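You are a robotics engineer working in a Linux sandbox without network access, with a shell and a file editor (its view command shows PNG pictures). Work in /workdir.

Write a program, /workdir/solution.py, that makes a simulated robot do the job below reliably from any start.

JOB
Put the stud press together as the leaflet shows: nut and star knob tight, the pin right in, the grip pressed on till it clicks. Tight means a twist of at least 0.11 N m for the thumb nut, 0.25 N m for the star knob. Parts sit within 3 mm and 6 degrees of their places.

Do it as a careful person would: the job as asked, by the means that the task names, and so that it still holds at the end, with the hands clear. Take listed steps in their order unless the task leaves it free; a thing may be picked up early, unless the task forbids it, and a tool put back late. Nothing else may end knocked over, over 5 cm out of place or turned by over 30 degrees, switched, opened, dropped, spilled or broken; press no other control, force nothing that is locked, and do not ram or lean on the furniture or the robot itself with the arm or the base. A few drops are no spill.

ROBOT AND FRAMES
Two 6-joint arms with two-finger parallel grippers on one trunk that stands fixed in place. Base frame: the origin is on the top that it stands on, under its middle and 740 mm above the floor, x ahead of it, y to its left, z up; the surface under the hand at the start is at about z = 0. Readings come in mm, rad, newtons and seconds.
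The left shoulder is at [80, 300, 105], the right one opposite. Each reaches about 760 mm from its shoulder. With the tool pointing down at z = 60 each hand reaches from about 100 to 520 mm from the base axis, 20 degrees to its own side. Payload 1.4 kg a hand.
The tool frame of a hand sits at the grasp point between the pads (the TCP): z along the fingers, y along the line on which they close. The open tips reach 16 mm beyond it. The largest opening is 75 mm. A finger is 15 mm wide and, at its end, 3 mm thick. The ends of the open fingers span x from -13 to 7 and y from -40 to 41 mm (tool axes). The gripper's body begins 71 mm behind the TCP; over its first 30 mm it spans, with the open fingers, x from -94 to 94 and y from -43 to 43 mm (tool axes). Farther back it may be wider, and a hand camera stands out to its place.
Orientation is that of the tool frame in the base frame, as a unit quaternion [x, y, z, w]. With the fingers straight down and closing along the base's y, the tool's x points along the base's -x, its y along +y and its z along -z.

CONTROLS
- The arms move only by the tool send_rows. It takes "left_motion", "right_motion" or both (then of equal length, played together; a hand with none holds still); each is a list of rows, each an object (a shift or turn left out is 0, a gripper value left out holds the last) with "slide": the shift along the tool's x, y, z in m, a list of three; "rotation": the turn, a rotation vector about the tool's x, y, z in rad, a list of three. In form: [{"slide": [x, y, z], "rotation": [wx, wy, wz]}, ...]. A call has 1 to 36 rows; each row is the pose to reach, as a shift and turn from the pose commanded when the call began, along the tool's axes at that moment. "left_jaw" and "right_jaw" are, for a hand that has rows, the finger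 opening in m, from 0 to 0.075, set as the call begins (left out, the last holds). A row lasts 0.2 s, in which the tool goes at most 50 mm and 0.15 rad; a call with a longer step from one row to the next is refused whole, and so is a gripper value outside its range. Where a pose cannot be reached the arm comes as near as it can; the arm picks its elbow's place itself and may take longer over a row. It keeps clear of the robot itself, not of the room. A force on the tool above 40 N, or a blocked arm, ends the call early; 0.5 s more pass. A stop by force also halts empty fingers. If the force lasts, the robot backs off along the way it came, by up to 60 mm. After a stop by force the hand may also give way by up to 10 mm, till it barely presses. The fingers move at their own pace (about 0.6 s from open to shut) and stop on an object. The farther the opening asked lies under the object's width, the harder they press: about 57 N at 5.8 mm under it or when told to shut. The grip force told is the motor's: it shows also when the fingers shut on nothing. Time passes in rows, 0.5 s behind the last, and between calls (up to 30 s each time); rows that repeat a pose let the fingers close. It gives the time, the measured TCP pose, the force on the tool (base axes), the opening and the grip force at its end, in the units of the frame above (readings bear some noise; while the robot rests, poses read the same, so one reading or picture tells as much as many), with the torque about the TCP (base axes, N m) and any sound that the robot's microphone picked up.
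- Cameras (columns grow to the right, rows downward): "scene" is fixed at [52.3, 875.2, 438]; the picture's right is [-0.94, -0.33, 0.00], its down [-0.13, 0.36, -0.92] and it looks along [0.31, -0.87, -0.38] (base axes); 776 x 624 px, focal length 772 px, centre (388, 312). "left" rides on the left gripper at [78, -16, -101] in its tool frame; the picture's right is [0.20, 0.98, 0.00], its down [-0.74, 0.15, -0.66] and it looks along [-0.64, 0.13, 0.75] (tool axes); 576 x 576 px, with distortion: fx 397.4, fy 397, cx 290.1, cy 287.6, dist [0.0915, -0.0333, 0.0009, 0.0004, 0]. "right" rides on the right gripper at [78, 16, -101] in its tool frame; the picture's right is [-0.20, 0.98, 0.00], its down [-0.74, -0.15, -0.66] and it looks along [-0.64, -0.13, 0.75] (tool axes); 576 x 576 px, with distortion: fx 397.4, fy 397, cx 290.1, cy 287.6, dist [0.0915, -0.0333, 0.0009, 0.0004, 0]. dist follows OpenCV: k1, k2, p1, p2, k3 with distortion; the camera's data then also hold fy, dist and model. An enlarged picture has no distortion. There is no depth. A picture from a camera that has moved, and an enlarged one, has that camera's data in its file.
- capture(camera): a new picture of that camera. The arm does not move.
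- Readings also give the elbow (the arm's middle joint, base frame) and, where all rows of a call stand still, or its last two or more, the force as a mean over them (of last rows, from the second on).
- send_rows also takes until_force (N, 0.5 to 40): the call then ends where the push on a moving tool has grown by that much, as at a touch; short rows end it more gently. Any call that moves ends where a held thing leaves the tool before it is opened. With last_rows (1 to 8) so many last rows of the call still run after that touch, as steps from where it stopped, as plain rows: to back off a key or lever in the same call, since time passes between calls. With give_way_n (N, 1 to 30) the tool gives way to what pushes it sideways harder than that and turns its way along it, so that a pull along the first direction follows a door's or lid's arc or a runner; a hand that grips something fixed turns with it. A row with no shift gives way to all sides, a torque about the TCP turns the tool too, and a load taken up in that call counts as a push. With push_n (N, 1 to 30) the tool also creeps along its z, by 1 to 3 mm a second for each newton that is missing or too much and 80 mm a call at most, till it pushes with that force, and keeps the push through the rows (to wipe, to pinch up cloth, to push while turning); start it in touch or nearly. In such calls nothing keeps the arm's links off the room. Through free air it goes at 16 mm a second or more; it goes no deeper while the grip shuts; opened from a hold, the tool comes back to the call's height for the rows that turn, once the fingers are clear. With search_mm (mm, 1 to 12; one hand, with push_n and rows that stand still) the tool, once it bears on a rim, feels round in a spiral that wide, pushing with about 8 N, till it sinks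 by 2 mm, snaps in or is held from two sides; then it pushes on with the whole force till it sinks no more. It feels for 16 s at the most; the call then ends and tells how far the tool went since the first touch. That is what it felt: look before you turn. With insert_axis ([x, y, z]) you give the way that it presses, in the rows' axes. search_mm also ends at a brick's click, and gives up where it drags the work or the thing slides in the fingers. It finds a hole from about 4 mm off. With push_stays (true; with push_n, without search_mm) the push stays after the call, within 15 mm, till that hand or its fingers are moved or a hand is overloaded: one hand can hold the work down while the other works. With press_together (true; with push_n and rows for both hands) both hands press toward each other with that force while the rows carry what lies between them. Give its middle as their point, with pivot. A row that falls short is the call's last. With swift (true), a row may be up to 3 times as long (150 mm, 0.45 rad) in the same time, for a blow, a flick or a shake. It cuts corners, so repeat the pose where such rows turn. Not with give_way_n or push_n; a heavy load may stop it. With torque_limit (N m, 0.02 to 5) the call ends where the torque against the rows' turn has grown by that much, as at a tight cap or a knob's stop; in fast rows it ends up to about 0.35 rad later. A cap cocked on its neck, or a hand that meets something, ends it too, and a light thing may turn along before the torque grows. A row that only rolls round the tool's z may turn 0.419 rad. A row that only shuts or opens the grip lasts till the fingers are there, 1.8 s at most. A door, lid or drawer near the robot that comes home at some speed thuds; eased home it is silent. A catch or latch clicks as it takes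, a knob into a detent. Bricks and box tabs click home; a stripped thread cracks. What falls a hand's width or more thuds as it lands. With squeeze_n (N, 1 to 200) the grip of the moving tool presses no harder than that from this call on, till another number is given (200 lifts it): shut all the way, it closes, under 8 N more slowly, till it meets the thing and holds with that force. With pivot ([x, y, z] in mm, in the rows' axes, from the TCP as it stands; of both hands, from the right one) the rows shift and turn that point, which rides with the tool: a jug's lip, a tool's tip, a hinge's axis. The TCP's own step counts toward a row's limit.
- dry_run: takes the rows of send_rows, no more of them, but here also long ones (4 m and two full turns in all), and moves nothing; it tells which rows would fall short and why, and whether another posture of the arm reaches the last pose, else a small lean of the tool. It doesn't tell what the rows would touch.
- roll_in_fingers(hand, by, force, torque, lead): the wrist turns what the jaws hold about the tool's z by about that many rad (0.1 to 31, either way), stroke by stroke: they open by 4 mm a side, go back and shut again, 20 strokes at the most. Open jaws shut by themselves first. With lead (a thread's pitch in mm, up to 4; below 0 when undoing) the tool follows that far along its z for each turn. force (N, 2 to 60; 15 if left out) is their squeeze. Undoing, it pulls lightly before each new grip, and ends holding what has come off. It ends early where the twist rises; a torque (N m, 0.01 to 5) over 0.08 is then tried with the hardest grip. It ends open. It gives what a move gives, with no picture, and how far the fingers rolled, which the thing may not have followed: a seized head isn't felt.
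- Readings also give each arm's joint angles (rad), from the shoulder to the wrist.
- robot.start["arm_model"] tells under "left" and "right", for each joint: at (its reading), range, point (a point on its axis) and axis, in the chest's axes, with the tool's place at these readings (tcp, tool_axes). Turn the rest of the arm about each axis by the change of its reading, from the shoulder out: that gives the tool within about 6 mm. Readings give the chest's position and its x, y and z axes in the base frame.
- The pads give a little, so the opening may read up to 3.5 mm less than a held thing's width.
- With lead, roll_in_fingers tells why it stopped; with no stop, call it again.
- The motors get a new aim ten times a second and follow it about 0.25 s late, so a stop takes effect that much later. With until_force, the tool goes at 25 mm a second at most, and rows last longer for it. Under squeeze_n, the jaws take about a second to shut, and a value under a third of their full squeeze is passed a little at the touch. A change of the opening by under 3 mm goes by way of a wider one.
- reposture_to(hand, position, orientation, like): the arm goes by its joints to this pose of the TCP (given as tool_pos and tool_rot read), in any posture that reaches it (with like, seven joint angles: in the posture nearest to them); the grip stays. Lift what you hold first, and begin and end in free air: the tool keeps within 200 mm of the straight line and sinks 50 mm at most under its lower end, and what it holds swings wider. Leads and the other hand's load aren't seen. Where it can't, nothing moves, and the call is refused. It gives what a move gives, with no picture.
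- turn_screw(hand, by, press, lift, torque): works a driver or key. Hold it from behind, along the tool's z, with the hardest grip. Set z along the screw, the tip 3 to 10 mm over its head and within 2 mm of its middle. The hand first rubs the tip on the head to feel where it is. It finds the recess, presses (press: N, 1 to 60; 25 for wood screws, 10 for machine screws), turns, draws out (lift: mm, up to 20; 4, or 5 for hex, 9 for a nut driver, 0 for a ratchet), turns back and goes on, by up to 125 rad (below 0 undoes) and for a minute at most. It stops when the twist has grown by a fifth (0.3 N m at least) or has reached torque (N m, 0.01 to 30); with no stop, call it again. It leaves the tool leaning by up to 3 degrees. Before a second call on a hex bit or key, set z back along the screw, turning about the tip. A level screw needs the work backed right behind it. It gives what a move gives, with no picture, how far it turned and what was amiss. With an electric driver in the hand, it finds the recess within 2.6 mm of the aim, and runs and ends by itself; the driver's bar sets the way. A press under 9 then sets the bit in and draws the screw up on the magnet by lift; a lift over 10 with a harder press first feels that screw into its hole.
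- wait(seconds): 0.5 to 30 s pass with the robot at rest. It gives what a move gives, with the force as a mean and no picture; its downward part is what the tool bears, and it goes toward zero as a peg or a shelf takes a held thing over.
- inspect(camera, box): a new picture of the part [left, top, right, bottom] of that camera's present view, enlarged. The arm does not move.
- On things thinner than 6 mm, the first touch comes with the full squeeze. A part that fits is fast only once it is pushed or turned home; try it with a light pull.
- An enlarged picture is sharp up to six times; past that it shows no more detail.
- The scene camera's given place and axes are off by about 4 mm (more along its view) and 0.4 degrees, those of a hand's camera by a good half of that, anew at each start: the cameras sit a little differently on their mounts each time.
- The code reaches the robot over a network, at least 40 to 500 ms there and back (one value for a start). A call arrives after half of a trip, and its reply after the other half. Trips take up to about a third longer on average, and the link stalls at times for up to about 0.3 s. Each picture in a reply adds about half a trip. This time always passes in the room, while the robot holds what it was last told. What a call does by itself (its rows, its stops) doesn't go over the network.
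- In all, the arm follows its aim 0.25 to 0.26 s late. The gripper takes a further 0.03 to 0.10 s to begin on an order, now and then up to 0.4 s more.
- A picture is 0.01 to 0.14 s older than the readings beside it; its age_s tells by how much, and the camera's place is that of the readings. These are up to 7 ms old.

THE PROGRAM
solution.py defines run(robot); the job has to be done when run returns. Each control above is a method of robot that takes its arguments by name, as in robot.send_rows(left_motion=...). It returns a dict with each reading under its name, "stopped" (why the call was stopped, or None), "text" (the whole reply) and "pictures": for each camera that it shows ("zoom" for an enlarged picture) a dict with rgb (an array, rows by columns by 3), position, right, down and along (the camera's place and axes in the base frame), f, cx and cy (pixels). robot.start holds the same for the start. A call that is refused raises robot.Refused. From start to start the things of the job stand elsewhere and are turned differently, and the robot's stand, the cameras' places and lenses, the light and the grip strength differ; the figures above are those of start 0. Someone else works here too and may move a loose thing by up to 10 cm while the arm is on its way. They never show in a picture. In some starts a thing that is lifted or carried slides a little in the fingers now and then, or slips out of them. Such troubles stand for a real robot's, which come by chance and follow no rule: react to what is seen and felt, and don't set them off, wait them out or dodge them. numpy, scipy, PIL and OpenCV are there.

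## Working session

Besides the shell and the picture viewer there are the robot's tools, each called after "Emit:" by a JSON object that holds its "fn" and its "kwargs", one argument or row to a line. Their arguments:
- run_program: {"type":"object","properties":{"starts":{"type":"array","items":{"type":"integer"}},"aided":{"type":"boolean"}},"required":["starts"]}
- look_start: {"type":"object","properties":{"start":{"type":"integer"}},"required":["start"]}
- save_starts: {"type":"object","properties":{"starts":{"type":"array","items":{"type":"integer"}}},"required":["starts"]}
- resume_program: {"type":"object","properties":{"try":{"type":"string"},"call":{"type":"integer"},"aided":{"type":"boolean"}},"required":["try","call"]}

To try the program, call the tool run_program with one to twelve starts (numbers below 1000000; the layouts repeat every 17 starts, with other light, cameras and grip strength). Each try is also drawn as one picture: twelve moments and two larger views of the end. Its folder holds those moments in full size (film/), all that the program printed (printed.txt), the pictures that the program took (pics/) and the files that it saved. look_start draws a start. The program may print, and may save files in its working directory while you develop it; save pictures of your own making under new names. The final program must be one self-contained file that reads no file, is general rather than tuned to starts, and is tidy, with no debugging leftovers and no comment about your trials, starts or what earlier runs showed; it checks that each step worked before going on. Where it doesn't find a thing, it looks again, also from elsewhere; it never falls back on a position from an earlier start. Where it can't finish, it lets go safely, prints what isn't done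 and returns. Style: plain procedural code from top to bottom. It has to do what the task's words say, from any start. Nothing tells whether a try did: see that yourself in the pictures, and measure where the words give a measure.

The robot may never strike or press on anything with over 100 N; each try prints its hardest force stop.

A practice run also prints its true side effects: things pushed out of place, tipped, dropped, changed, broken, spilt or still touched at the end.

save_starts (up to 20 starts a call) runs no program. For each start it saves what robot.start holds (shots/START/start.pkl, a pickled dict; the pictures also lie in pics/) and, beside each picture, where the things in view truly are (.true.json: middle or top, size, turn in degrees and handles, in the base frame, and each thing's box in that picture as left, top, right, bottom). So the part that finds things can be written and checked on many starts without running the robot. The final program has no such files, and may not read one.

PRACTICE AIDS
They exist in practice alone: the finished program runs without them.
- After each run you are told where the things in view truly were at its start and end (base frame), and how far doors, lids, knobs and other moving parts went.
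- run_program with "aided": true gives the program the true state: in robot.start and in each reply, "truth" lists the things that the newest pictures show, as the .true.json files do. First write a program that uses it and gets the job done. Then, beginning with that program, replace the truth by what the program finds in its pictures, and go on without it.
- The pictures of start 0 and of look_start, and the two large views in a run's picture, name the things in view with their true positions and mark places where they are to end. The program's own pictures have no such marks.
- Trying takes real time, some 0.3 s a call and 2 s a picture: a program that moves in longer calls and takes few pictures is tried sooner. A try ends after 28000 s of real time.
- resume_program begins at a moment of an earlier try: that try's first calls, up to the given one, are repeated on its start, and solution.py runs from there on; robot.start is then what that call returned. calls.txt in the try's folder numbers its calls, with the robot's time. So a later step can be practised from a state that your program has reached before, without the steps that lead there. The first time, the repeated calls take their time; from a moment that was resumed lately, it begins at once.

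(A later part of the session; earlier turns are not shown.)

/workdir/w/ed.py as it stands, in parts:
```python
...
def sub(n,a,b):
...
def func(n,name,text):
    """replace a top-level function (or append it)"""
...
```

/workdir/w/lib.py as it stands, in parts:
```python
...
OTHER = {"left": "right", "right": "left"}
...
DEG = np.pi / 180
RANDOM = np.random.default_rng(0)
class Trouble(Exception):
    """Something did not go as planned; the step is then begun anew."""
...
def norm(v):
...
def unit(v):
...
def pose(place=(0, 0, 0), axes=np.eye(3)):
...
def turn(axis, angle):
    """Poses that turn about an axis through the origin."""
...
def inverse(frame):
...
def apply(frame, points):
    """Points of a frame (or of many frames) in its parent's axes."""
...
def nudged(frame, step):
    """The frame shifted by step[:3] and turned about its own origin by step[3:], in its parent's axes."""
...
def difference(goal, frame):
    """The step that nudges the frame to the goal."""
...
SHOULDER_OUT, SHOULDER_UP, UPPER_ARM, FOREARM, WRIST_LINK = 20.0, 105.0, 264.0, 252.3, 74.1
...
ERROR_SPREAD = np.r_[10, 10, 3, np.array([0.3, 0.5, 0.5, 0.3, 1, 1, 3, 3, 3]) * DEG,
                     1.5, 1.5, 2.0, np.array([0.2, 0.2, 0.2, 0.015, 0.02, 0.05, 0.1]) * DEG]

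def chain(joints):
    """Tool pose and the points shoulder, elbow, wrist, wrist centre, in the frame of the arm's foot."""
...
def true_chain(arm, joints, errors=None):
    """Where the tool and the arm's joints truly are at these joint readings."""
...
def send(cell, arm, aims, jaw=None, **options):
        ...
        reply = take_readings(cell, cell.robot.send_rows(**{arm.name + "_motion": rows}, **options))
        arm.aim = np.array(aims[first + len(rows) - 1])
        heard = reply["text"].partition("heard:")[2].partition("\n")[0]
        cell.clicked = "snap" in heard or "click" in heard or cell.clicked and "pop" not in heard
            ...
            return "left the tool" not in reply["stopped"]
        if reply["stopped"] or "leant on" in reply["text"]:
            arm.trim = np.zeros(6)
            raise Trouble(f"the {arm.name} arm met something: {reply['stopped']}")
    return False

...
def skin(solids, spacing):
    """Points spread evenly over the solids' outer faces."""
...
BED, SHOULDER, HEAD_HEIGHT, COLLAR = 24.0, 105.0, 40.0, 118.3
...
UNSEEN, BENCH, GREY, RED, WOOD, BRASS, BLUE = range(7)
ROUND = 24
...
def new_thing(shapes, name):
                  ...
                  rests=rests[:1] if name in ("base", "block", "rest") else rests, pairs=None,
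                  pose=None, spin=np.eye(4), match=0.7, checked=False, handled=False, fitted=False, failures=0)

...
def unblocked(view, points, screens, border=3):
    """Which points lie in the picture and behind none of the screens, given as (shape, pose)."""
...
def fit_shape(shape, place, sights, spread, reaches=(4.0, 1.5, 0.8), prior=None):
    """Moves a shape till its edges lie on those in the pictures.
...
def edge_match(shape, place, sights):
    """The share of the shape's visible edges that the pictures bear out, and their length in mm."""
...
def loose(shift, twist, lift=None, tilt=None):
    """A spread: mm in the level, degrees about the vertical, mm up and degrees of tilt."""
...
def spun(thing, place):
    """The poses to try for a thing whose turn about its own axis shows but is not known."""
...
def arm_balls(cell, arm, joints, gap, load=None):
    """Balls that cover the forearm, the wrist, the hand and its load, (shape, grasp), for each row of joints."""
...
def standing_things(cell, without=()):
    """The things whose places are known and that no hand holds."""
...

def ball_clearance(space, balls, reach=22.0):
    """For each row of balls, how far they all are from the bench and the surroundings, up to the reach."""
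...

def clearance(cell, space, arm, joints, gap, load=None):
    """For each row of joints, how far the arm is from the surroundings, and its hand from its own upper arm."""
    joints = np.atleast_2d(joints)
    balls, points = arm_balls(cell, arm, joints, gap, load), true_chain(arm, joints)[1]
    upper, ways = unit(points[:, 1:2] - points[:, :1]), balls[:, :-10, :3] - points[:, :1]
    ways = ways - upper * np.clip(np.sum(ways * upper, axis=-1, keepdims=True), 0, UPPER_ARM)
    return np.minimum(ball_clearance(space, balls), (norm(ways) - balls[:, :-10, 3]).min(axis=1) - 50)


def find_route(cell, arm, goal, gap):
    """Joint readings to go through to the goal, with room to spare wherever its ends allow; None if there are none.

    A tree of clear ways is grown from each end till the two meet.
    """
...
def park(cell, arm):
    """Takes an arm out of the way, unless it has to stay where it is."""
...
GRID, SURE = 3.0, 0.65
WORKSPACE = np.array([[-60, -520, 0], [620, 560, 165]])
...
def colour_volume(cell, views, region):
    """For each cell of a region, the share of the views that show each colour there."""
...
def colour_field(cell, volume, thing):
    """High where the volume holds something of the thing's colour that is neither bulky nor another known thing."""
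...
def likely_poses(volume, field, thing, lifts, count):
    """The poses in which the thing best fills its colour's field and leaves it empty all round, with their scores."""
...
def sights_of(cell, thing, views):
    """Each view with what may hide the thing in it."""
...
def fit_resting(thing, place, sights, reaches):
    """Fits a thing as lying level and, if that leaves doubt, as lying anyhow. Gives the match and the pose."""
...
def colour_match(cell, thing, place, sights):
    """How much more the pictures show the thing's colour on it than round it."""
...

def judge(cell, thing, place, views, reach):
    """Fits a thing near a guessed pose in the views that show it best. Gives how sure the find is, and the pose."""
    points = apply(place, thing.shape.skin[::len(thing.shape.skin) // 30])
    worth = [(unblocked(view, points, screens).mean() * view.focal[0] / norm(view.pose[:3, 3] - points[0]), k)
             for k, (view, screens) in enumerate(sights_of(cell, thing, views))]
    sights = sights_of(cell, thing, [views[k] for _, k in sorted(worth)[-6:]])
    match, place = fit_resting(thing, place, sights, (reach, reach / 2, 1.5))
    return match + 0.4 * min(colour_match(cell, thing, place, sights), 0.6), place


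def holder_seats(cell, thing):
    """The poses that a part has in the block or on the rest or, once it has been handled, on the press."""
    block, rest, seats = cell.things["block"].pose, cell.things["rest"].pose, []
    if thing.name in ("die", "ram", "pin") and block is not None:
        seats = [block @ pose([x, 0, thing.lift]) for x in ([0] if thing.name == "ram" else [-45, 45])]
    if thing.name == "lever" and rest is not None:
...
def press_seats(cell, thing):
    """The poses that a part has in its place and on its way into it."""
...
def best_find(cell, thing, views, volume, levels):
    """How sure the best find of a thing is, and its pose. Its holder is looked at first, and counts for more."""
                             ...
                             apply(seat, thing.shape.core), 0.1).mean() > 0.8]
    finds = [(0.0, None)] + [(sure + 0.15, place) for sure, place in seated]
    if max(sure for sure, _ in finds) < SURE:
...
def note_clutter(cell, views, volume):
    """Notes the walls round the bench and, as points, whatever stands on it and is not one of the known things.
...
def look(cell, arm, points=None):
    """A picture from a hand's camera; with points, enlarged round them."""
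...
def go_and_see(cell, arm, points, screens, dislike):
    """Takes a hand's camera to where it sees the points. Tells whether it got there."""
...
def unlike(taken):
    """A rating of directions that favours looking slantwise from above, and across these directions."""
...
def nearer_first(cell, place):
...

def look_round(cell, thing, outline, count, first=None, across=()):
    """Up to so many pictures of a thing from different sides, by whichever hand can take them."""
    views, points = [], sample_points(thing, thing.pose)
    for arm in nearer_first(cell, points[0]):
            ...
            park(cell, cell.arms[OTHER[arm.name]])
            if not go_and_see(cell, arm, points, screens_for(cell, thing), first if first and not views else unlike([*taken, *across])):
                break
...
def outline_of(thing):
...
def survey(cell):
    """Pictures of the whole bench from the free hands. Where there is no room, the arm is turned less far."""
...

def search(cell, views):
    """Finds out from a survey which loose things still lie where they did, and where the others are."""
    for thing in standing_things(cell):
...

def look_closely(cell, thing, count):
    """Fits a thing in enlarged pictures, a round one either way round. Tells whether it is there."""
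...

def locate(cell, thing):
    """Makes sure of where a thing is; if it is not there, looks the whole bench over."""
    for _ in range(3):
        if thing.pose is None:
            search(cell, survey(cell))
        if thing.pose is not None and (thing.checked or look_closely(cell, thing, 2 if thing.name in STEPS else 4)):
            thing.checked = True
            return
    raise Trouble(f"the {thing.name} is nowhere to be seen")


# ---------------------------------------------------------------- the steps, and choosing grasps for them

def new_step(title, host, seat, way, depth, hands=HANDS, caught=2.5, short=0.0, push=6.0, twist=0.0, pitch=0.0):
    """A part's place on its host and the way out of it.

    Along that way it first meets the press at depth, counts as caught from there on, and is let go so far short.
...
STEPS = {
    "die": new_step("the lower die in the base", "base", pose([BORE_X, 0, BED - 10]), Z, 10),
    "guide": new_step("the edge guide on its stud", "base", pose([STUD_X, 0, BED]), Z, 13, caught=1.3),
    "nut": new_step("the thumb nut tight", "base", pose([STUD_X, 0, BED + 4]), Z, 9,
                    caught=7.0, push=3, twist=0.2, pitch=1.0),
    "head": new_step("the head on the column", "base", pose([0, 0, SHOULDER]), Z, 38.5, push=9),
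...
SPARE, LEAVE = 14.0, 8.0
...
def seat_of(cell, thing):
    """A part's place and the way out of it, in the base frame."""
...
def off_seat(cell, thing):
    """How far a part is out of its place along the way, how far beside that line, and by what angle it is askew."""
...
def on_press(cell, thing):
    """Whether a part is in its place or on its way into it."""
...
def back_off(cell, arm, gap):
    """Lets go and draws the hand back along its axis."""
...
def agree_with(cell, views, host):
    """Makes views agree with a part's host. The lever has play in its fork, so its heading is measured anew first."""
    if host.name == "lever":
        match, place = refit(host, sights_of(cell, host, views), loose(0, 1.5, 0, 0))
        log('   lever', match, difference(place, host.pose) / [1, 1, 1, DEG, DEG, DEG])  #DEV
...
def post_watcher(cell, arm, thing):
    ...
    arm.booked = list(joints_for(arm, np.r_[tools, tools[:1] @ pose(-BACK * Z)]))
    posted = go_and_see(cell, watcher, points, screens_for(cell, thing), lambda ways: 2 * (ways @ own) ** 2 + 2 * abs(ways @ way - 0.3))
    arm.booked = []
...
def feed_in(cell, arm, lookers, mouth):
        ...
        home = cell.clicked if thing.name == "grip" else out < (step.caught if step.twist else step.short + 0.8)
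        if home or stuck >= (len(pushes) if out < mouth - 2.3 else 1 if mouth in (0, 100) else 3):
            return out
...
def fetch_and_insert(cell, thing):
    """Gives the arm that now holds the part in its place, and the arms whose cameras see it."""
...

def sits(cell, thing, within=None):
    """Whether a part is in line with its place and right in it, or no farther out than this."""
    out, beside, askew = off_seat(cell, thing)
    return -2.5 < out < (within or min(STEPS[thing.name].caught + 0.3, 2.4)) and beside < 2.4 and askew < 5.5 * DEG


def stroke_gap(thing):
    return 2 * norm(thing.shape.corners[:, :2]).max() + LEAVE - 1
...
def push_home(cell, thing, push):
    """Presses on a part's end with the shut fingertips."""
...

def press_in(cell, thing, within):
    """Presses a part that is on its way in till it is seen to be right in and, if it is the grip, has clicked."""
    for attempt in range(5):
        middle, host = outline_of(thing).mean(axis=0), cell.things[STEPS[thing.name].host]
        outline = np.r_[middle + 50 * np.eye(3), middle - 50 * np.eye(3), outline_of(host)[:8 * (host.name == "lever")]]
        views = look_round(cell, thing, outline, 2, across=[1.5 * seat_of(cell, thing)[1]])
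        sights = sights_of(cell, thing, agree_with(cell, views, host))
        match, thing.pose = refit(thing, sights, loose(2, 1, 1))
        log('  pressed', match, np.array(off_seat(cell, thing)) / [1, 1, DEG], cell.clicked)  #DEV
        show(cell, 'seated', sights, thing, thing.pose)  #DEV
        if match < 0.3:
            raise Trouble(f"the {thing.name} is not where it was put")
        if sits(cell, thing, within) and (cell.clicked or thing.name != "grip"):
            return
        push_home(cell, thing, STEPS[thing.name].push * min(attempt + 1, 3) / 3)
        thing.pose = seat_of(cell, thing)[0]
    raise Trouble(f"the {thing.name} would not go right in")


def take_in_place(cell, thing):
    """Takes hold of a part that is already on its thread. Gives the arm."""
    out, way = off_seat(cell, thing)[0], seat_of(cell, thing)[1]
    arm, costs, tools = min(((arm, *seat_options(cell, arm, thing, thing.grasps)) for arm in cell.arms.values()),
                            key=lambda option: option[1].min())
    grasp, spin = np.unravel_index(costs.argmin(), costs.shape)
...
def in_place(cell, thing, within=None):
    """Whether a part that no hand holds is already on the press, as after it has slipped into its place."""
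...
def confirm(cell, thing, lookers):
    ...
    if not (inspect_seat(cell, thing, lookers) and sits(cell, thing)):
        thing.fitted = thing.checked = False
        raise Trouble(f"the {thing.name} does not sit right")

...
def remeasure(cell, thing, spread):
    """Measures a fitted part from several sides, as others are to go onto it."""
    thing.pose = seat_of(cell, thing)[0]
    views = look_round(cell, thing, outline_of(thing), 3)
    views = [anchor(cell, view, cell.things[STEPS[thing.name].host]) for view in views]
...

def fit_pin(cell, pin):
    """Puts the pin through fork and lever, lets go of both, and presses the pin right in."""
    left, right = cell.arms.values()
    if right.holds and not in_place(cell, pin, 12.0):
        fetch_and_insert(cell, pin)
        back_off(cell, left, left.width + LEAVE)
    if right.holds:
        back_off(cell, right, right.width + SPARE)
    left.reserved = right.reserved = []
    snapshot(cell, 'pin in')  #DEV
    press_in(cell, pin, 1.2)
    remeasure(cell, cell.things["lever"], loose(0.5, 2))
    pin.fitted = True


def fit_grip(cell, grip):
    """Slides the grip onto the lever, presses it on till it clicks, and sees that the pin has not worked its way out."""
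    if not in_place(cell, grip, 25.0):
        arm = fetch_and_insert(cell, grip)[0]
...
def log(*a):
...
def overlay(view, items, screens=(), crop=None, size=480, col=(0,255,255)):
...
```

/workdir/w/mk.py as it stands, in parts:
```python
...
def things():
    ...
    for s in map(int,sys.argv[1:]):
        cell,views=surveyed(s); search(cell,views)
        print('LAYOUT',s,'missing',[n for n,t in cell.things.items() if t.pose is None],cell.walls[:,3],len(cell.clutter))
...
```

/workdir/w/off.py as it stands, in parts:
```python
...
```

View /workdir/w/m.png

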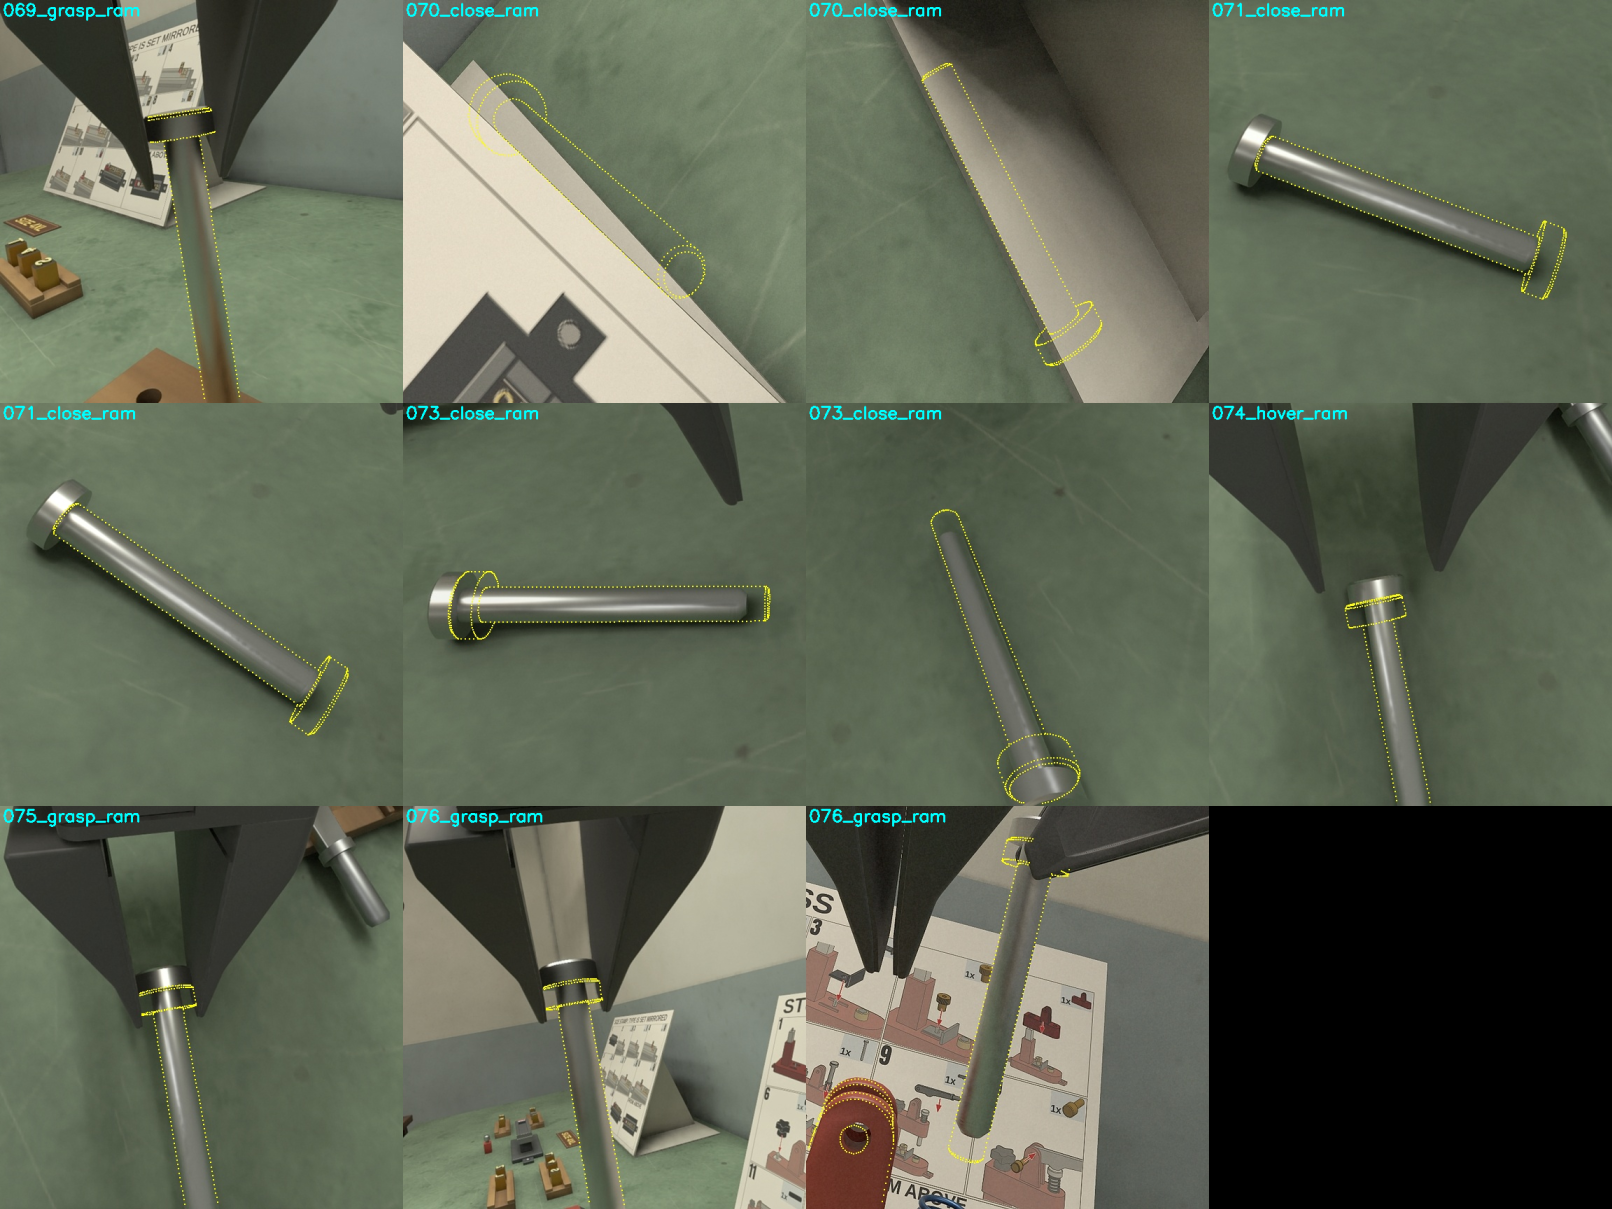

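```bash
cd /workdir && cp -r src w/src_bak3 && cd w && python3 - <<'E'
from ed import *
sub(2,"1.5, 1.5, 2.0, np.array([0.2","3.0, 1.5, 3.5, np.array([0.2")
# singularity
func(8,'clearance','''
def clearance(cell, space, arm, joints, gap, load=None):
    """For each row of joints, how far the arm is from the surroundings, and its hand from its own upper arm.

    The wrist also has to keep away from the turret's axis, where the turret would swing round.
    """
    joints = np.atleast_2d(joints)
    balls, points = arm_balls(cell, arm, joints, gap, load), true_chain(arm, joints)[1]
    upper, ways = unit(points[:, 1:2] - points[:, :1]), balls[:, :-10, :3] - points[:, :1]
    ways = ways - upper * np.clip(np.sum(ways * upper, axis=-1, keepdims=True), 0, UPPER_ARM)
    wrist_out = chain(joints * (np.arange(6) > 0))[1][:, 3, 0]
    return np.min([ball_clearance(space, balls), (norm(ways) - balls[:, :-10, 3]).min(axis=1) - 50, wrist_out - 26], axis=0)
''')
sub(3,'''        if reply["stopped"] or "leant on" in reply["text"]:
            arm.trim = np.zeros(6)
            raise Trouble(f"the {arm.name} arm met something: {reply['stopped']}")
''','''        if reply["stopped"] or "leant on" in reply["text"] or norm((arm.aim - last)[:3, 3]) > 10:
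            arm.trim = np.zeros(6)
            raise Trouble(f"the {arm.name} arm fell short: {reply['stopped'] or 'it can go no farther'}")
''')
sub(3,"        arm.aim = np.array(aims[first + len(rows) - 1])\n","        arm.aim = last = np.array(aims[first + len(rows) - 1])\n")
# axial trials
func(7,'refit','''
def slid(thing, place):
    """The poses to try for a thing: a long one's long edges fit however far it is slid along them."""
    size = np.ptp(thing.shape.bounds, axis=0)
    shifts = [0, -6, 6, -12, 12] if size.max() > 2.8 * np.median(size) else [0]
    return list(place @ pose(np.outer(shifts, np.eye(3)[size.argmax()])))


def refit(thing, sights, spread):
    """Fits a thing near its pose; from farther starts too, if it matches worse than it used to. Gives match and pose."""
    best, starts = (0.0, thing.pose), [thing.pose, *slid(thing, thing.pose)]
    for attempt in range(-len(starts), 20):
        start = starts[attempt] if attempt < 0 else nudged(
            thing.pose, spread @ RANDOM.normal(size=spread.shape[1]) * (attempt + 1) ** 0.5 * 0.6)
        reaches = (4.0, 2.0, 1.0, 0.6) if -len(starts) < attempt < 0 or attempt % 2 else (1.5, 1.0, 0.6)
        place = fit_shape(thing.shape, start, sights, spread, reaches, thing.pose)
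        match = edge_match(thing.shape, place, sights)[0]
        if match > best[0] + 0.01 + 0.003 * norm((place - best[1])[:3, 3]):
            best = (match, place)
        if attempt >= -1 and best[0] > (0.87 if attempt < 7 else 0.72) * thing.match:
            break
    return best
''')
func(9,'judge','''
def judge(cell, thing, place, views, reach):
    """Fits a thing near a guessed pose in the views that show it best. Gives how sure the find is, and the pose.

    It is less sure where the thing has been looked for in vain.
    """
    points = apply(place, thing.shape.skin[::len(thing.shape.skin) // 30])
    worth = [(unblocked(view, points, screens).mean() * view.focal[0] / norm(view.pose[:3, 3] - points[0]), k)
             for k, (view, screens) in enumerate(sights_of(cell, thing, views))]
    sights = sights_of(cell, thing, [views[k] for _, k in sorted(worth)[-6:]])
    match, place = fit_resting(thing, place, sights, (reach, reach / 2, 1.5))
    misses = sum(norm(apply(place, thing.shape.middle) - apply(wrong, thing.shape.middle)) < thing.shape.radius
                 and abs(place[2, 2] - wrong[2, 2]) < 0.3 for wrong in thing.not_at)
    return match + 0.4 * min(colour_match(cell, thing, place, sights), 0.6) - 0.08 * misses, place
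''')
sub(9,"(sure + 0.15, place)","(sure + 0.25, place)")
func(9,'hunt','''
def hunt(cell, views, wanted):
    """Looks in the views for the things whose places are not known; the wanted one and sure finds first.

    A part that has been handled may also have fallen onto something.
    """
    volume = colour_volume(cell, views, WORKSPACE)
    order = sorted(cell.things.values(), key=lambda thing: (thing.name in STEPS, thing is not wanted))
    for least in (SURE, 0.45):
        for thing in [thing for thing in order if thing.pose is None]:
            sure, place = best_find(cell, thing, views, volume, {0, thing.lift})
            if sure < SURE and thing.handled:
                sure, place = max((sure, place), best_find(cell, thing, views, volume, {12, BED, 36, SHOULDER + HEAD_HEIGHT}),
                                  key=lambda find: find[0])
            if sure > (0.35 if thing is wanted else least if thing.name in STEPS else 0.5):
                thing.pose = place
    return volume
''')
sub(6,"pose=None, spin=np.eye(4),","pose=None, not_at=[], spin=np.eye(4),")
func(10,'look_round','''
def look_round(cell, things, outline, count, first=None, across=()):
    """Up to so many pictures of some things from different sides, by whichever hand can take them."""
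    views, points = [], np.concatenate([sample_points(thing) for thing in things])
    for arm in nearer_first(cell, points[0]):
        while len(views) < count and not arm.stays:
            taken = [unit(view.pose[:3, 3] - points.mean(axis=0)) for view in views]
            park(cell, cell.arms[OTHER[arm.name]])
            if not go_and_see(cell, arm, points, screens_for(cell, things), first if first and not views else unlike([*taken, *across])):
                break
            views.append(look(cell, arm, outline))
    return views
''')
func(10,'screens_for','''
def screens_for(cell, things):
    return [(other.shape, other.pose) for other in standing_things(cell, [thing.name for thing in things])]
''')
func(10,'sample_points','''
def sample_points(thing):
    """A few points on a thing's upper surfaces."""
    points = apply(thing.pose, thing.shape.skin[::len(thing.shape.skin) // 60])
    return points[points[:, 2] > np.percentile(points[:, 2], 35)]
''')
func(10,'search','''
def search(cell, views, wanted):
    """Finds out from a survey which loose things still lie where they did, and where the others are."""
    for thing in standing_things(cell):
        if not thing.fitted and judge(cell, thing, thing.pose, views, 3.0)[0] < 0.5:
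            thing.pose = None
    for thing in cell.things.values():
        thing.checked &= thing.pose is not None
    note_clutter(cell, views, hunt(cell, views, wanted))
''')
func(10,'look_closely','''
def close_guesses(cell, thing):
    """The poses that a thing may have where it was seen from afar: a round one may lie either way round."""
    middle = outline_of(thing).mean(axis=0)
    flipped, turned = [pose(middle) @ turn(axis, np.pi) @ pose(-middle) @ thing.pose for axis in (thing.pose[:3, 0], Z)]
    if thing.shape.wire and flipped[2, 2] > 0:
        return spun(thing, flipped)
    if on_press(cell, thing):
        return spun(thing, thing.pose) + press_seats(cell, thing)
    ways = [thing.pose, flipped, turned] if len(thing.turns) == ROUND and not thing.shape.wire else spun(thing, thing.pose)
    return [guess for way in ways for guess in slid(thing, way)]


def best_lookalike(cell, thing, place, sights):
    """How well the best of the other loose brass parts fits where a brass part seems to be, top on top."""
    matches = [0.0]
    for other in cell.things.values():
        if other.colour == thing.colour == BRASS and other is not thing and not (other.fitted or other.handled):
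            guess = place @ pose(Z * (thing.shape.bounds[-1] - other.shape.bounds[-1]))
            matches.append(fit_resting(other, guess, sights, (4.0, 1.5, 0.8))[0])
    return max(matches)


def look_closely(cell, thing):
    """Fits a thing in enlarged pictures. Tells whether it is there."""
    count, least = (2, 0.44) if thing.name in STEPS else (4, 0.33)
    endwise = (lambda ways: -3 * abs(ways @ thing.pose[:3, 2])) if thing.name == "grip" and not on_press(cell, thing) else None
    views = look_round(cell, [thing], outline_of(thing), count, endwise)
    sights = sights_of(cell, thing, views)
    match, place = max((fit_resting(thing, guess, sights, reaches) for guess in close_guesses(cell, thing)
                        for reaches in ((4.0, 1.5, 0.8), (1.5, 0.8))), key=lambda find: find[0])
    log(' close', thing.name, len(views), 'match', match, best_lookalike(cell, thing, place, sights), difference(place, thing.pose) / [1, 1, 1, DEG, DEG, DEG], place[:3, 3])  #DEV
    show(cell, 'close', sights, thing, place)  #DEV
    if match > max(least - 0.02 * thing.failures, best_lookalike(cell, thing, place, sights) - 0.04):
        thing.pose, thing.match, thing.not_at = place, match, []
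    elif views:
        thing.pose, thing.not_at = None, [*thing.not_at, thing.pose]
    return thing.pose is not None
''')
func(10,'locate','''
def locate(cell, thing):
    """Makes sure of where a thing is. If it is not there, looks the whole bench over, in the end also among its likes."""
    views = []
    for _ in range(5):
        if thing.pose is None:
            for other in standing_things(cell):
                if views and other.colour == thing.colour and not (other.checked or other.fitted):
                    other.pose = None
            views = views or survey(cell)
            search(cell, views, thing)
        if thing.pose is not None and (thing.checked or look_closely(cell, thing)):
            thing.checked = True
            return
    raise Trouble(f"the {thing.name} is nowhere to be seen")
''')
sub(14,"    search(cell, views)\n","    search(cell, views, base)\n")
sub(13,"refit(host, sights_of(cell, host, views), loose(0, 1.5, 0, 0))","refit(host, sights_of(cell, host, views), loose(1.5, 1.5, 1.5, 0.2))")
sub(13,"so its heading is measured anew first","so it is measured anew first")
sub(13,"screens_for(cell, thing), lambda","screens_for(cell, [thing]), lambda")
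sub(13,"views = look_round(cell, thing, outline_of(thing), 3)","views = look_round(cell, [thing], outline_of(thing), 3)")
sub(13,'''        if home or stuck >= (len(pushes) if out < mouth - 2.3 else 1 if mouth in (0, 100) else 3):''',
'''        entered = out < mouth - (10 if thing.name == "grip" else 2.3)
        if home or stuck >= (len(pushes) if entered else 1 if mouth in (0, 100) else 3):''')
func(13,'press_in','''
def press_in(cell, thing, within):
    """Presses a part that is on its way in till it is seen to be right in and, if it is the grip, has clicked."""
    host = cell.things[STEPS[thing.name].host]
    shown = [thing, host] if host.name == "lever" else [thing]
    for attempt in range(5):
        middle = outline_of(thing).mean(axis=0)
        outline = np.r_[middle + 50 * np.eye(3), middle - 50 * np.eye(3), outline_of(shown[-1])]
        views = look_round(cell, shown, outline, 2, across=[1.5 * seat_of(cell, thing)[1]])
        riding = inverse(host.pose) @ thing.pose
        sights = sights_of(cell, thing, agree_with(cell, views, host))
        thing.pose = host.pose @ riding
        match, thing.pose = refit(thing, sights, loose(2, 1, 1))
        log('  pressed', match, np.array(off_seat(cell, thing)) / [1, 1, DEG], cell.clicked)  #DEV
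        show(cell, 'seated', sights, thing, thing.pose)  #DEV
        if match < 0.3 or not on_press(cell, thing):
            thing.fitted = False
            raise Trouble(f"the {thing.name} is not where it was put")
        if off_seat(cell, thing)[0] < within and (cell.clicked or thing.name != "grip"):
            return
        push_home(cell, thing, STEPS[thing.name].push * min(attempt + 1, 3) / 3)
        thing.pose = seat_of(cell, thing)[0]
    raise Trouble(f"the {thing.name} would not go right in")
''')
E
sed -i 's/search(cell,views)/search(cell,views,cell.things["base"])/' mk.py; grep -n "search\|look_closely\|sample_points\|look_round\|def " mock.py | head -50; cd .. && python3 build.py lib
```

```text
8:    def __init__(s,cell,start): s.cell=cell; s.start=start; s.gap={h:4. for h in HANDS}; s.n=0; s.t=0; s.pics=0
9:    def reply(s):
14:    def wait(s,seconds): return s.reply()
15:    def send_rows(s,**k):
31:    def pic(s,h):
34:    def capture(s,camera): return {'pictures':{camera:s.pic(camera)}}
35:    def inspect(s,camera,box): assert min(box)>=0 and max(box)<=576; return {'pictures':{'zoom':s.pic(camera)}}
36:def fake_search(cell,views,*a):
44:    def quiet(*a):
46:    lib.__dict__.update(PLAN=['base',*STEPS],resumed=lambda r:cell,snapshot=lambda *a:None,log=quiet,search=fake_search,
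```

```bash
cd /workdir/w && python3 - <<'E'
from ed import *
func(13,'sits','''
def sits(cell, thing, within=None):
    """Whether a part is right in its place or, given a distance, about in line with it and no farther out than that."""
    out, beside, askew = off_seat(cell, thing)
    within, play = (within, 1.8) if within else (min(STEPS[thing.name].caught + 0.3, 2.4), 1.0)
    return -2.5 * play < out < within and beside < 2.4 * play and askew < 5.5 * DEG * play
''')
func(13,'fit_pin','''
def fit_pin(cell, pin):
    """Puts the pin through fork and lever, lets go of both, and presses the pin right in."""
    left, right = cell.arms.values()
    if not in_place(cell, pin, 12.0 if right.stays else 22.0):
        if not right.stays:
            cell.things["lever"].fitted = False
            raise Trouble("the lever is without its pin")
        fetch_and_insert(cell, pin)
        back_off(cell, left, left.width + LEAVE)
    if right.stays:
        back_off(cell, right, right.width + SPARE)
    left.reserved = right.reserved = []
    snapshot(cell, 'pin in')  #DEV
    press_in(cell, pin, 1.2)
    pin.fitted = True
''')
sub(13,'''    if not in_place(cell, grip, 25.0):''','''    remeasure(cell, cell.things["lever"], loose(0.5, 2))
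    if not in_place(cell, grip, 25.0):''')
sub(13,'''            thing.fitted = False
            raise Trouble(f"the {thing.name} is not where it was put")''','''            thing.fitted = thing.checked = False
            raise Trouble(f"the {thing.name} is not where it was put")''')
E
cd .. && python3 build.py lib && cd w && (timeout 570 python3 mk.py 16 26 14 > mk1.log 2>&1 & timeout 570 python3 mk.py 23 22 28 > mk2.log 2>&1; wait); cut -c1-130 mk1.log mk2.log
```

```text
[40] hunt base (0.74, 347, 61, 27, 1.0) (0.43, 347, 47, 27, 1.0) (0.4, 345, 55, 27, 1.0)
[41] hunt block (0.93, 409, 262, 17, 1.0)
[42] hunt rest (0.67, 399, -138, 6, 1.0) (0.48, 398, -139, 5, 1.0) (0.42, 389, -131, 6, 1.0)
[49] hunt head (0.85, 92, -91, 25, 1.0) (0.46, 87, -88, 21, -0.0) (0.46, 87, -87, 21, -0.0)
[49] hunt lever (0.91, 373, -125, 15, -0.0)
[50] hunt grip (1.09, 424, -156, 22, -0.0) (1.09, 424, -157, 22, 0.0)
[50] hunt ram (0.86, 410, 262, 66, 1.0)
[61] hunt knob (0.72, 214, 15, 14, 1.0) (0.53, 215, 15, 15, 0.0) (0.52, 215, 16, 15, -0.0)
[71] hunt guide (0.79, 430, 9, 6, 1.0)
[73] hunt spring (0.65, 120, 36, 12, 1.0) (0.65, 120, 36, 12, 1.0) (0.65, 120, 36, 12, 1.0)
[74] hunt nut (0.72, 246, 305, 14, 1.0) (0.57, 250, 306, 15, 0.5) (0.55, 246, 309, 11, 0.3)
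[75] hunt die (0.74, 412, 307, 39, 1.0) (0.37, 405, 216, 39, 1.0)
[76] hunt pin (0.78, 432, 139, 28, 1.0) (0.34, 408, 218, 34, 1.0)
LAYOUT 16 missing [] [-738. -714. -582.] 25520
[97] hunt base (0.79, 350, -36, 27, 1.0)
[98] hunt block (1.01, 393, 169, 18, 1.0) (1.01, 393, 169, 18, 1.0)
[100] hunt rest (0.7, 228, -237, 6, 1.0) (0.46, 230, -240, 6, 1.0) (0.43, 246, -245, 6, 1.0)
[107] hunt head (0.57, 472, -263, 19, -0.0) (0.55, 472, -264, 19, -0.0) (0.51, 463, -260, 18, 0.0)
[107] hunt lever (1.06, 199, -233, 16, 0.0)
[108] hunt grip (1.06, 257, -247, 22, -0.0) (1.02, 257, -248, 23, 0.0)
[108] hunt ram (0.94, 393, 169, 66, 1.0)
[121] hunt knob (0.79, 193, 14, 14, 1.0) (0.54, 193, 15, 16, 0.0) (0.53, 192, 14, 16, 0.0)
[131] hunt guide (0.85, 206, -50, 6, 1.0)
[131] hunt spring (0.76, 426, -89, 12, 1.0) (0.76, 426, -88, 12, -1.0)
[134] hunt nut (0.7, 243, 164, 15, 1.0) (0.56, 278, 518, 16, 1.0) (0.56, 278, 478, 16, 1.0)
[135] hunt die (0.9, 402, 213, 40, 1.0) (0.36, 381, 126, 39, 1.0)
[136] hunt pin (0.81, 245, 99, 28, 1.0) (0.34, 384, 128, 35, 1.0)
[142] hunt head (0.57, 472, -263, 19, -0.0) (0.55, 472, -264, 19, -0.0) (0.51, 463, -260, 18, 0.0)
LAYOUT 26 missing [] [-738. -714. -678.] 25737
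[166] hunt base (0.76, 347, -32, 27, 1.0)
[167] hunt block (0.78, 269, 120, 18, 1.0)
[171] hunt rest (0.64, 203, -263, 6, 1.0) (0.48, 206, -264, 6, 1.0) (0.29, 195, -270, 5, 1.0)
[180] hunt head (0.89, 447, -272, 25, 1.0) (0.44, 446, -278, 21, 0.0) (0.43, 451, -270, 21, -0.1)
[181] hunt lever (0.96, 176, -274, 15, 0.0)
[182] hunt grip (0.98, 233, -256, 22, -0.0) (0.97, 233, -256, 23, 0.0)
[182] hunt ram (0.88, 269, 121, 66, 1.0)
[190] hunt knob (0.77, 150, 38, 13, 1.0) (0.53, 151, 39, 17, -0.0) (0.52, 149, 39, 16, -0.0)
[200] hunt guide (0.77, 280, -172, 6, 1.0)
[201] hunt spring (0.64, 453, -186, 12, -1.0) (0.64, 453, -186, 12, 1.0) (0.54, 459, -186, 5, -0.2)
[203] hunt nut (0.7, 109, 96, 14, 1.0) (0.52, 366, 441, 15, 1.0) (0.51, 366, 441, 15, 1.0)
[204] hunt die (0.7, 264, 166, 40, 1.0) (0.33, 274, 75, 40, 1.0)
[205] hunt pin (0.76, 364, 51, 28, 1.0) (0.36, 273, 79, 35, 1.0)
[206] hunt spring (0.64, 453, -186, 12, 1.0) (0.64, 453, -186, 12, -1.0) (0.52, 457, -188, 9, 0.0)
LAYOUT 14 missing [] [-744. -714. -678.] 26093
[38] hunt base (0.77, 243, -41, 27, 1.0)
[39] hunt block (0.91, 345, 68, 17, 1.0)
[40] hunt rest (0.65, 269, -265, 5, 1.0) (0.45, 272, -265, 5, 1.0) (0.38, 286, -254, 5, 1.0)
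[48] hunt head (0.87, 90, -136, 25, 1.0) (0.58, 85, -134, 25, 1.0) (0.53, 89, -142, 19, -0.0)
[49] hunt lever (1.02, 248, -285, 15, 0.0)
[49] hunt grip (1.07, 295, -248, 22, -0.0) (1.06, 295, -248, 21, 0.0)
[50] hunt ram (0.86, 346, 68, 66, 1.0)
[62] hunt knob (0.53, 86, -58, 17, -0.0) (0.52, 84, -58, 14, 0.1) (0.49, 84, -58, 15, 0.2)
[75] hunt guide (0.76, 346, -112, 6, 1.0)
[77] hunt spring (0.62, 194, 254, 12, 1.0) (0.61, 194, 254, 12, -1.0) (0.61, 194, 254, 12, -1.0)
[78] hunt nut (0.77, -1, 119, 15, 1.0)
[79] hunt die (0.75, 358, 112, 40, 1.0) (0.33, 333, 27, 40, 1.0)
[80] hunt pin (0.75, 151, -20, 29, 1.0) (0.36, 332, 25, 34, 1.0)
[99] hunt knob (0.53, 86, -58, 17, -0.0) (0.52, 84, -58, 14, 0.1) (0.51, 85, -58, 16, 0.0)
[101] hunt spring (0.62, 194, 254, 12, -1.0) (0.61, 194, 254, 12, 1.0) (0.61, 194, 254, 12, -1.0)
LAYOUT 23 missing [] [-636. -714. -690.] 33905
[122] hunt base (0.8, 346, 9, 27, 1.0)
[123] hunt block (1.02, 350, 229, 18, 1.0)
[124] hunt rest (0.69, 372, -219, 6, 1.0) (0.45, 367, -221, 5, 1.0) (0.43, 375, -220, 6, 1.0)
[131] hunt head (1.02, 230, -45, 25, 1.0) (0.41, 225, -49, 20, 0.0) (0.41, 234, -42, 20, -0.0)
[131] hunt lever (1.04, 344, -228, 16, -0.0)
[131] hunt grip (1.1, 402, -214, 22, -0.0) (1.06, 402, -213, 22, -0.0)
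[132] hunt ram (0.95, 350, 229, 66, 1.0)
[141] hunt knob (0.8, 263, 116, 13, 1.0) (0.55, 263, 118, 16, 0.0) (0.54, 262, 116, 15, 0.0)
[152] hunt guide (0.86, 169, 102, 6, 1.0)
[153] hunt spring (0.77, 436, 164, 12, -1.0) (0.77, 435, 164, 12, 1.0)
[153] hunt nut (0.76, 271, 187, 14, 1.0)
[154] hunt die (0.91, 344, 274, 40, 1.0) (0.37, 357, 184, 39, 1.0)
[155] hunt pin (0.84, 429, 64, 28, 1.0) (0.32, 355, 185, 34, 1.0)
LAYOUT 22 missing [] [-738. -714. -636.] 25729
[179] hunt base (0.79, 344, -30, 27, 1.0)
[180] hunt block (0.97, 362, 191, 18, 1.0)
[182] hunt rest (0.67, 190, -142, 6, 1.0) (0.53, 191, -144, 6, 1.0) (0.3, 286, 466, 5, 1.0)
[189] hunt head (0.99, 428, -265, 25, 1.0) (0.6, 431, -269, 25, 1.0) (0.47, 435, -263, 18, -0.0)
[189] hunt lever (1.02, 161, -141, 15, -0.0)
[190] hunt grip (0.99, 220, -148, 22, -0.0) (0.99, 220, -149, 23, 0.0)
[190] hunt ram (0.94, 363, 191, 66, 1.0)
[198] hunt knob (0.8, 209, 39, 14, 1.0) (0.57, 210, 39, 16, 0.0) (0.54, 209, 40, 17, 0.0)
[208] hunt guide (0.85, 437, -79, 6, 1.0)
[210] hunt spring (0.72, 99, 106, 12, 1.0) (0.71, 99, 106, 11, -1.0) (0.71, 99, 106, 12, 1.0)
[211] hunt nut (0.82, 309, 84, 14, 1.0)
[212] hunt die (0.84, 357, 235, 40, 1.0) (0.37, 367, 147, 40, 1.0)
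[213] hunt pin (0.79, 396, 77, 28, 1.0) (0.41, 371, 146, 35, 1.0)
LAYOUT 28 missing [] [-738. -714. -672.] 27665
```

```bash
cd /workdir/w && cat > t2.py <<'E'
from mk import *
s,name=int(sys.argv[1]),sys.argv[2]
cell,views=surveyed(s); c2=getcell(s)
for n,t in c2.things.items(): cell.things[n].pose=t.pose
t=cell.things[name]; t.pose=None
vol=colour_volume(cell,views,WORKSPACE); field=colour_field(cell,vol,t)
for f,p in likely_poses(vol,field,t,{0},14):
    j,q=judge(cell,t,p,views,8. if t.shape.radius>60 else 4.)
    print(round(f,2),apply(p,t.shape.middle).round(),p[2,:3].round(1),round(np.arctan2(p[1,0],p[0,0])/DEG),'->',round(j,2),apply(q,t.shape.middle).round())
c=apply(c2.things[name].pose,t.shape.middle)
vs=[v for v in views if unblocked(v,c[None],v.screens,15)[0]]; vs.sort(key=lambda v:norm(v.pose[:3,3]-c))
mont([overlay(v,[],crop=c+1.5*t.shape.radius*np.r_[np.eye(3),-np.eye(3)],size=250) for v in vs[:6]],f'm{s}.png',6)
E
python3 t2.py 26 head > o1.txt & python3 t2.py 23 knob > o2.txt; wait; cat o1.txt; echo; cat o2.txt; python3 mont.py m.png 1 1 m26.png m23.png
```

```text
0.64 [ 462. -261.   18.] [0. 1. 0.] -112 -> 0.51 [ 463. -260.   19.]
0.65 [ 464. -260.   18.] [ 0. -1.  0.] 64 -> 0.44 [ 463. -260.   19.]
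0.65 [ 472. -263.   18.] [0. 1. 0.] 65 -> 0.55 [ 472. -265.   19.]
0.65 [ 472. -263.   18.] [ 0. -1.  0.] -115 -> 0.57 [ 473. -264.   19.]
0.64 [ 467. -253.   18.] [ 0. -1.  0.] 66 -> 0.45 [ 466. -253.   19.]
0.33 [609. 494.  58.] [-0.8  0.  -0.6] 69 -> 0.2 [606. 490.  58.]
0.31 [ 579. -168.   25.] [0. 0. 1.] -89 -> 0.3 [ 579. -167.   21.]
0.31 [616. 498.  58.] [-0.8  0.  -0.6] 177 -> 0.3 [606. 491.  59.]
0.3 [340. -45.  58.] [-0.8  0.  -0.6] -10 -> 0.25 [340. -44.  59.]
0.29 [335. -37.  58.] [-0.8  0.  -0.6] -91 -> 0.39 [337. -38.  57.]
0.28 [ 573. -177.   18.] [ 0. -1.  0.] 104 -> 0.25 [ 573. -177.   19.]
0.29 [ 577. -178.   25.] [0. 0. 1.] -79 -> 0.26 [ 576. -175.   24.]
0.29 [628. 504.  58.] [-0.8  0.  -0.6] 126 -> 0.22 [636. 509.  60.]
0.25 [356. -45.  58.] [-0.8  0.  -0.6] -172 -> 0.28 [356. -44.  57.]

0.64 [ 85. -60.  17.] [-0.8 -0.6  0. ] 81 -> 0.53 [ 86. -58.  17.]
0.62 [ 85. -59.  16.] [-0.8  0.6  0.3] 172 -> 0.48 [ 84. -58.  17.]
0.63 [ 83. -57.  16.] [-0.8  0.6  0.3] -120 -> 0.52 [ 85. -59.  14.]
0.63 [ 83. -58.  16.] [-0.8  0.6  0.3] -59 -> 0.49 [ 85. -58.  16.]
0.65 [ 85. -59.  17.] [-0.8 -0.6  0. ] 149 -> 0.49 [ 85. -58.  17.]
0.41 [ 339. -108.   16.] [-0.8  0.6  0.3] -62 -> 0.46 [ 339. -107.   14.]
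0.41 [ 339. -108.   17.] [-0.8 -0.6  0. ] 129 -> 0.42 [ 338. -108.   16.]
0.41 [ 341. -110.   16.] [-0.8  0.6  0.3] 127 -> 0.42 [ 342. -111.   16.]
0.41 [ 340. -111.   16.] [-0.8  0.6  0.3] 31 -> 0.41 [ 340. -112.   17.]
0.4 [ 339. -109.   16.] [-0.8  0.6  0.3] -145 -> 0.43 [ 340. -109.   15.]
0.33 [ 25. 499.  10.] [ 0.  0. -1.] 15 -> 0.17 [ 24. 503.  10.]
0.35 [ 18. 504.  10.] [ 0.  0. -1.] -15 -> 0.15 [ 18. 504.  10.]
0.36 [ 293. -245.   10.] [ 0.  0. -1.] 30 -> 0.26 [ 291. -246.   10.]
0.34 [ 293. -256.   10.] [ 0.  0. -1.] 70 -> 0.16 [ 293. -258.   10.]
```

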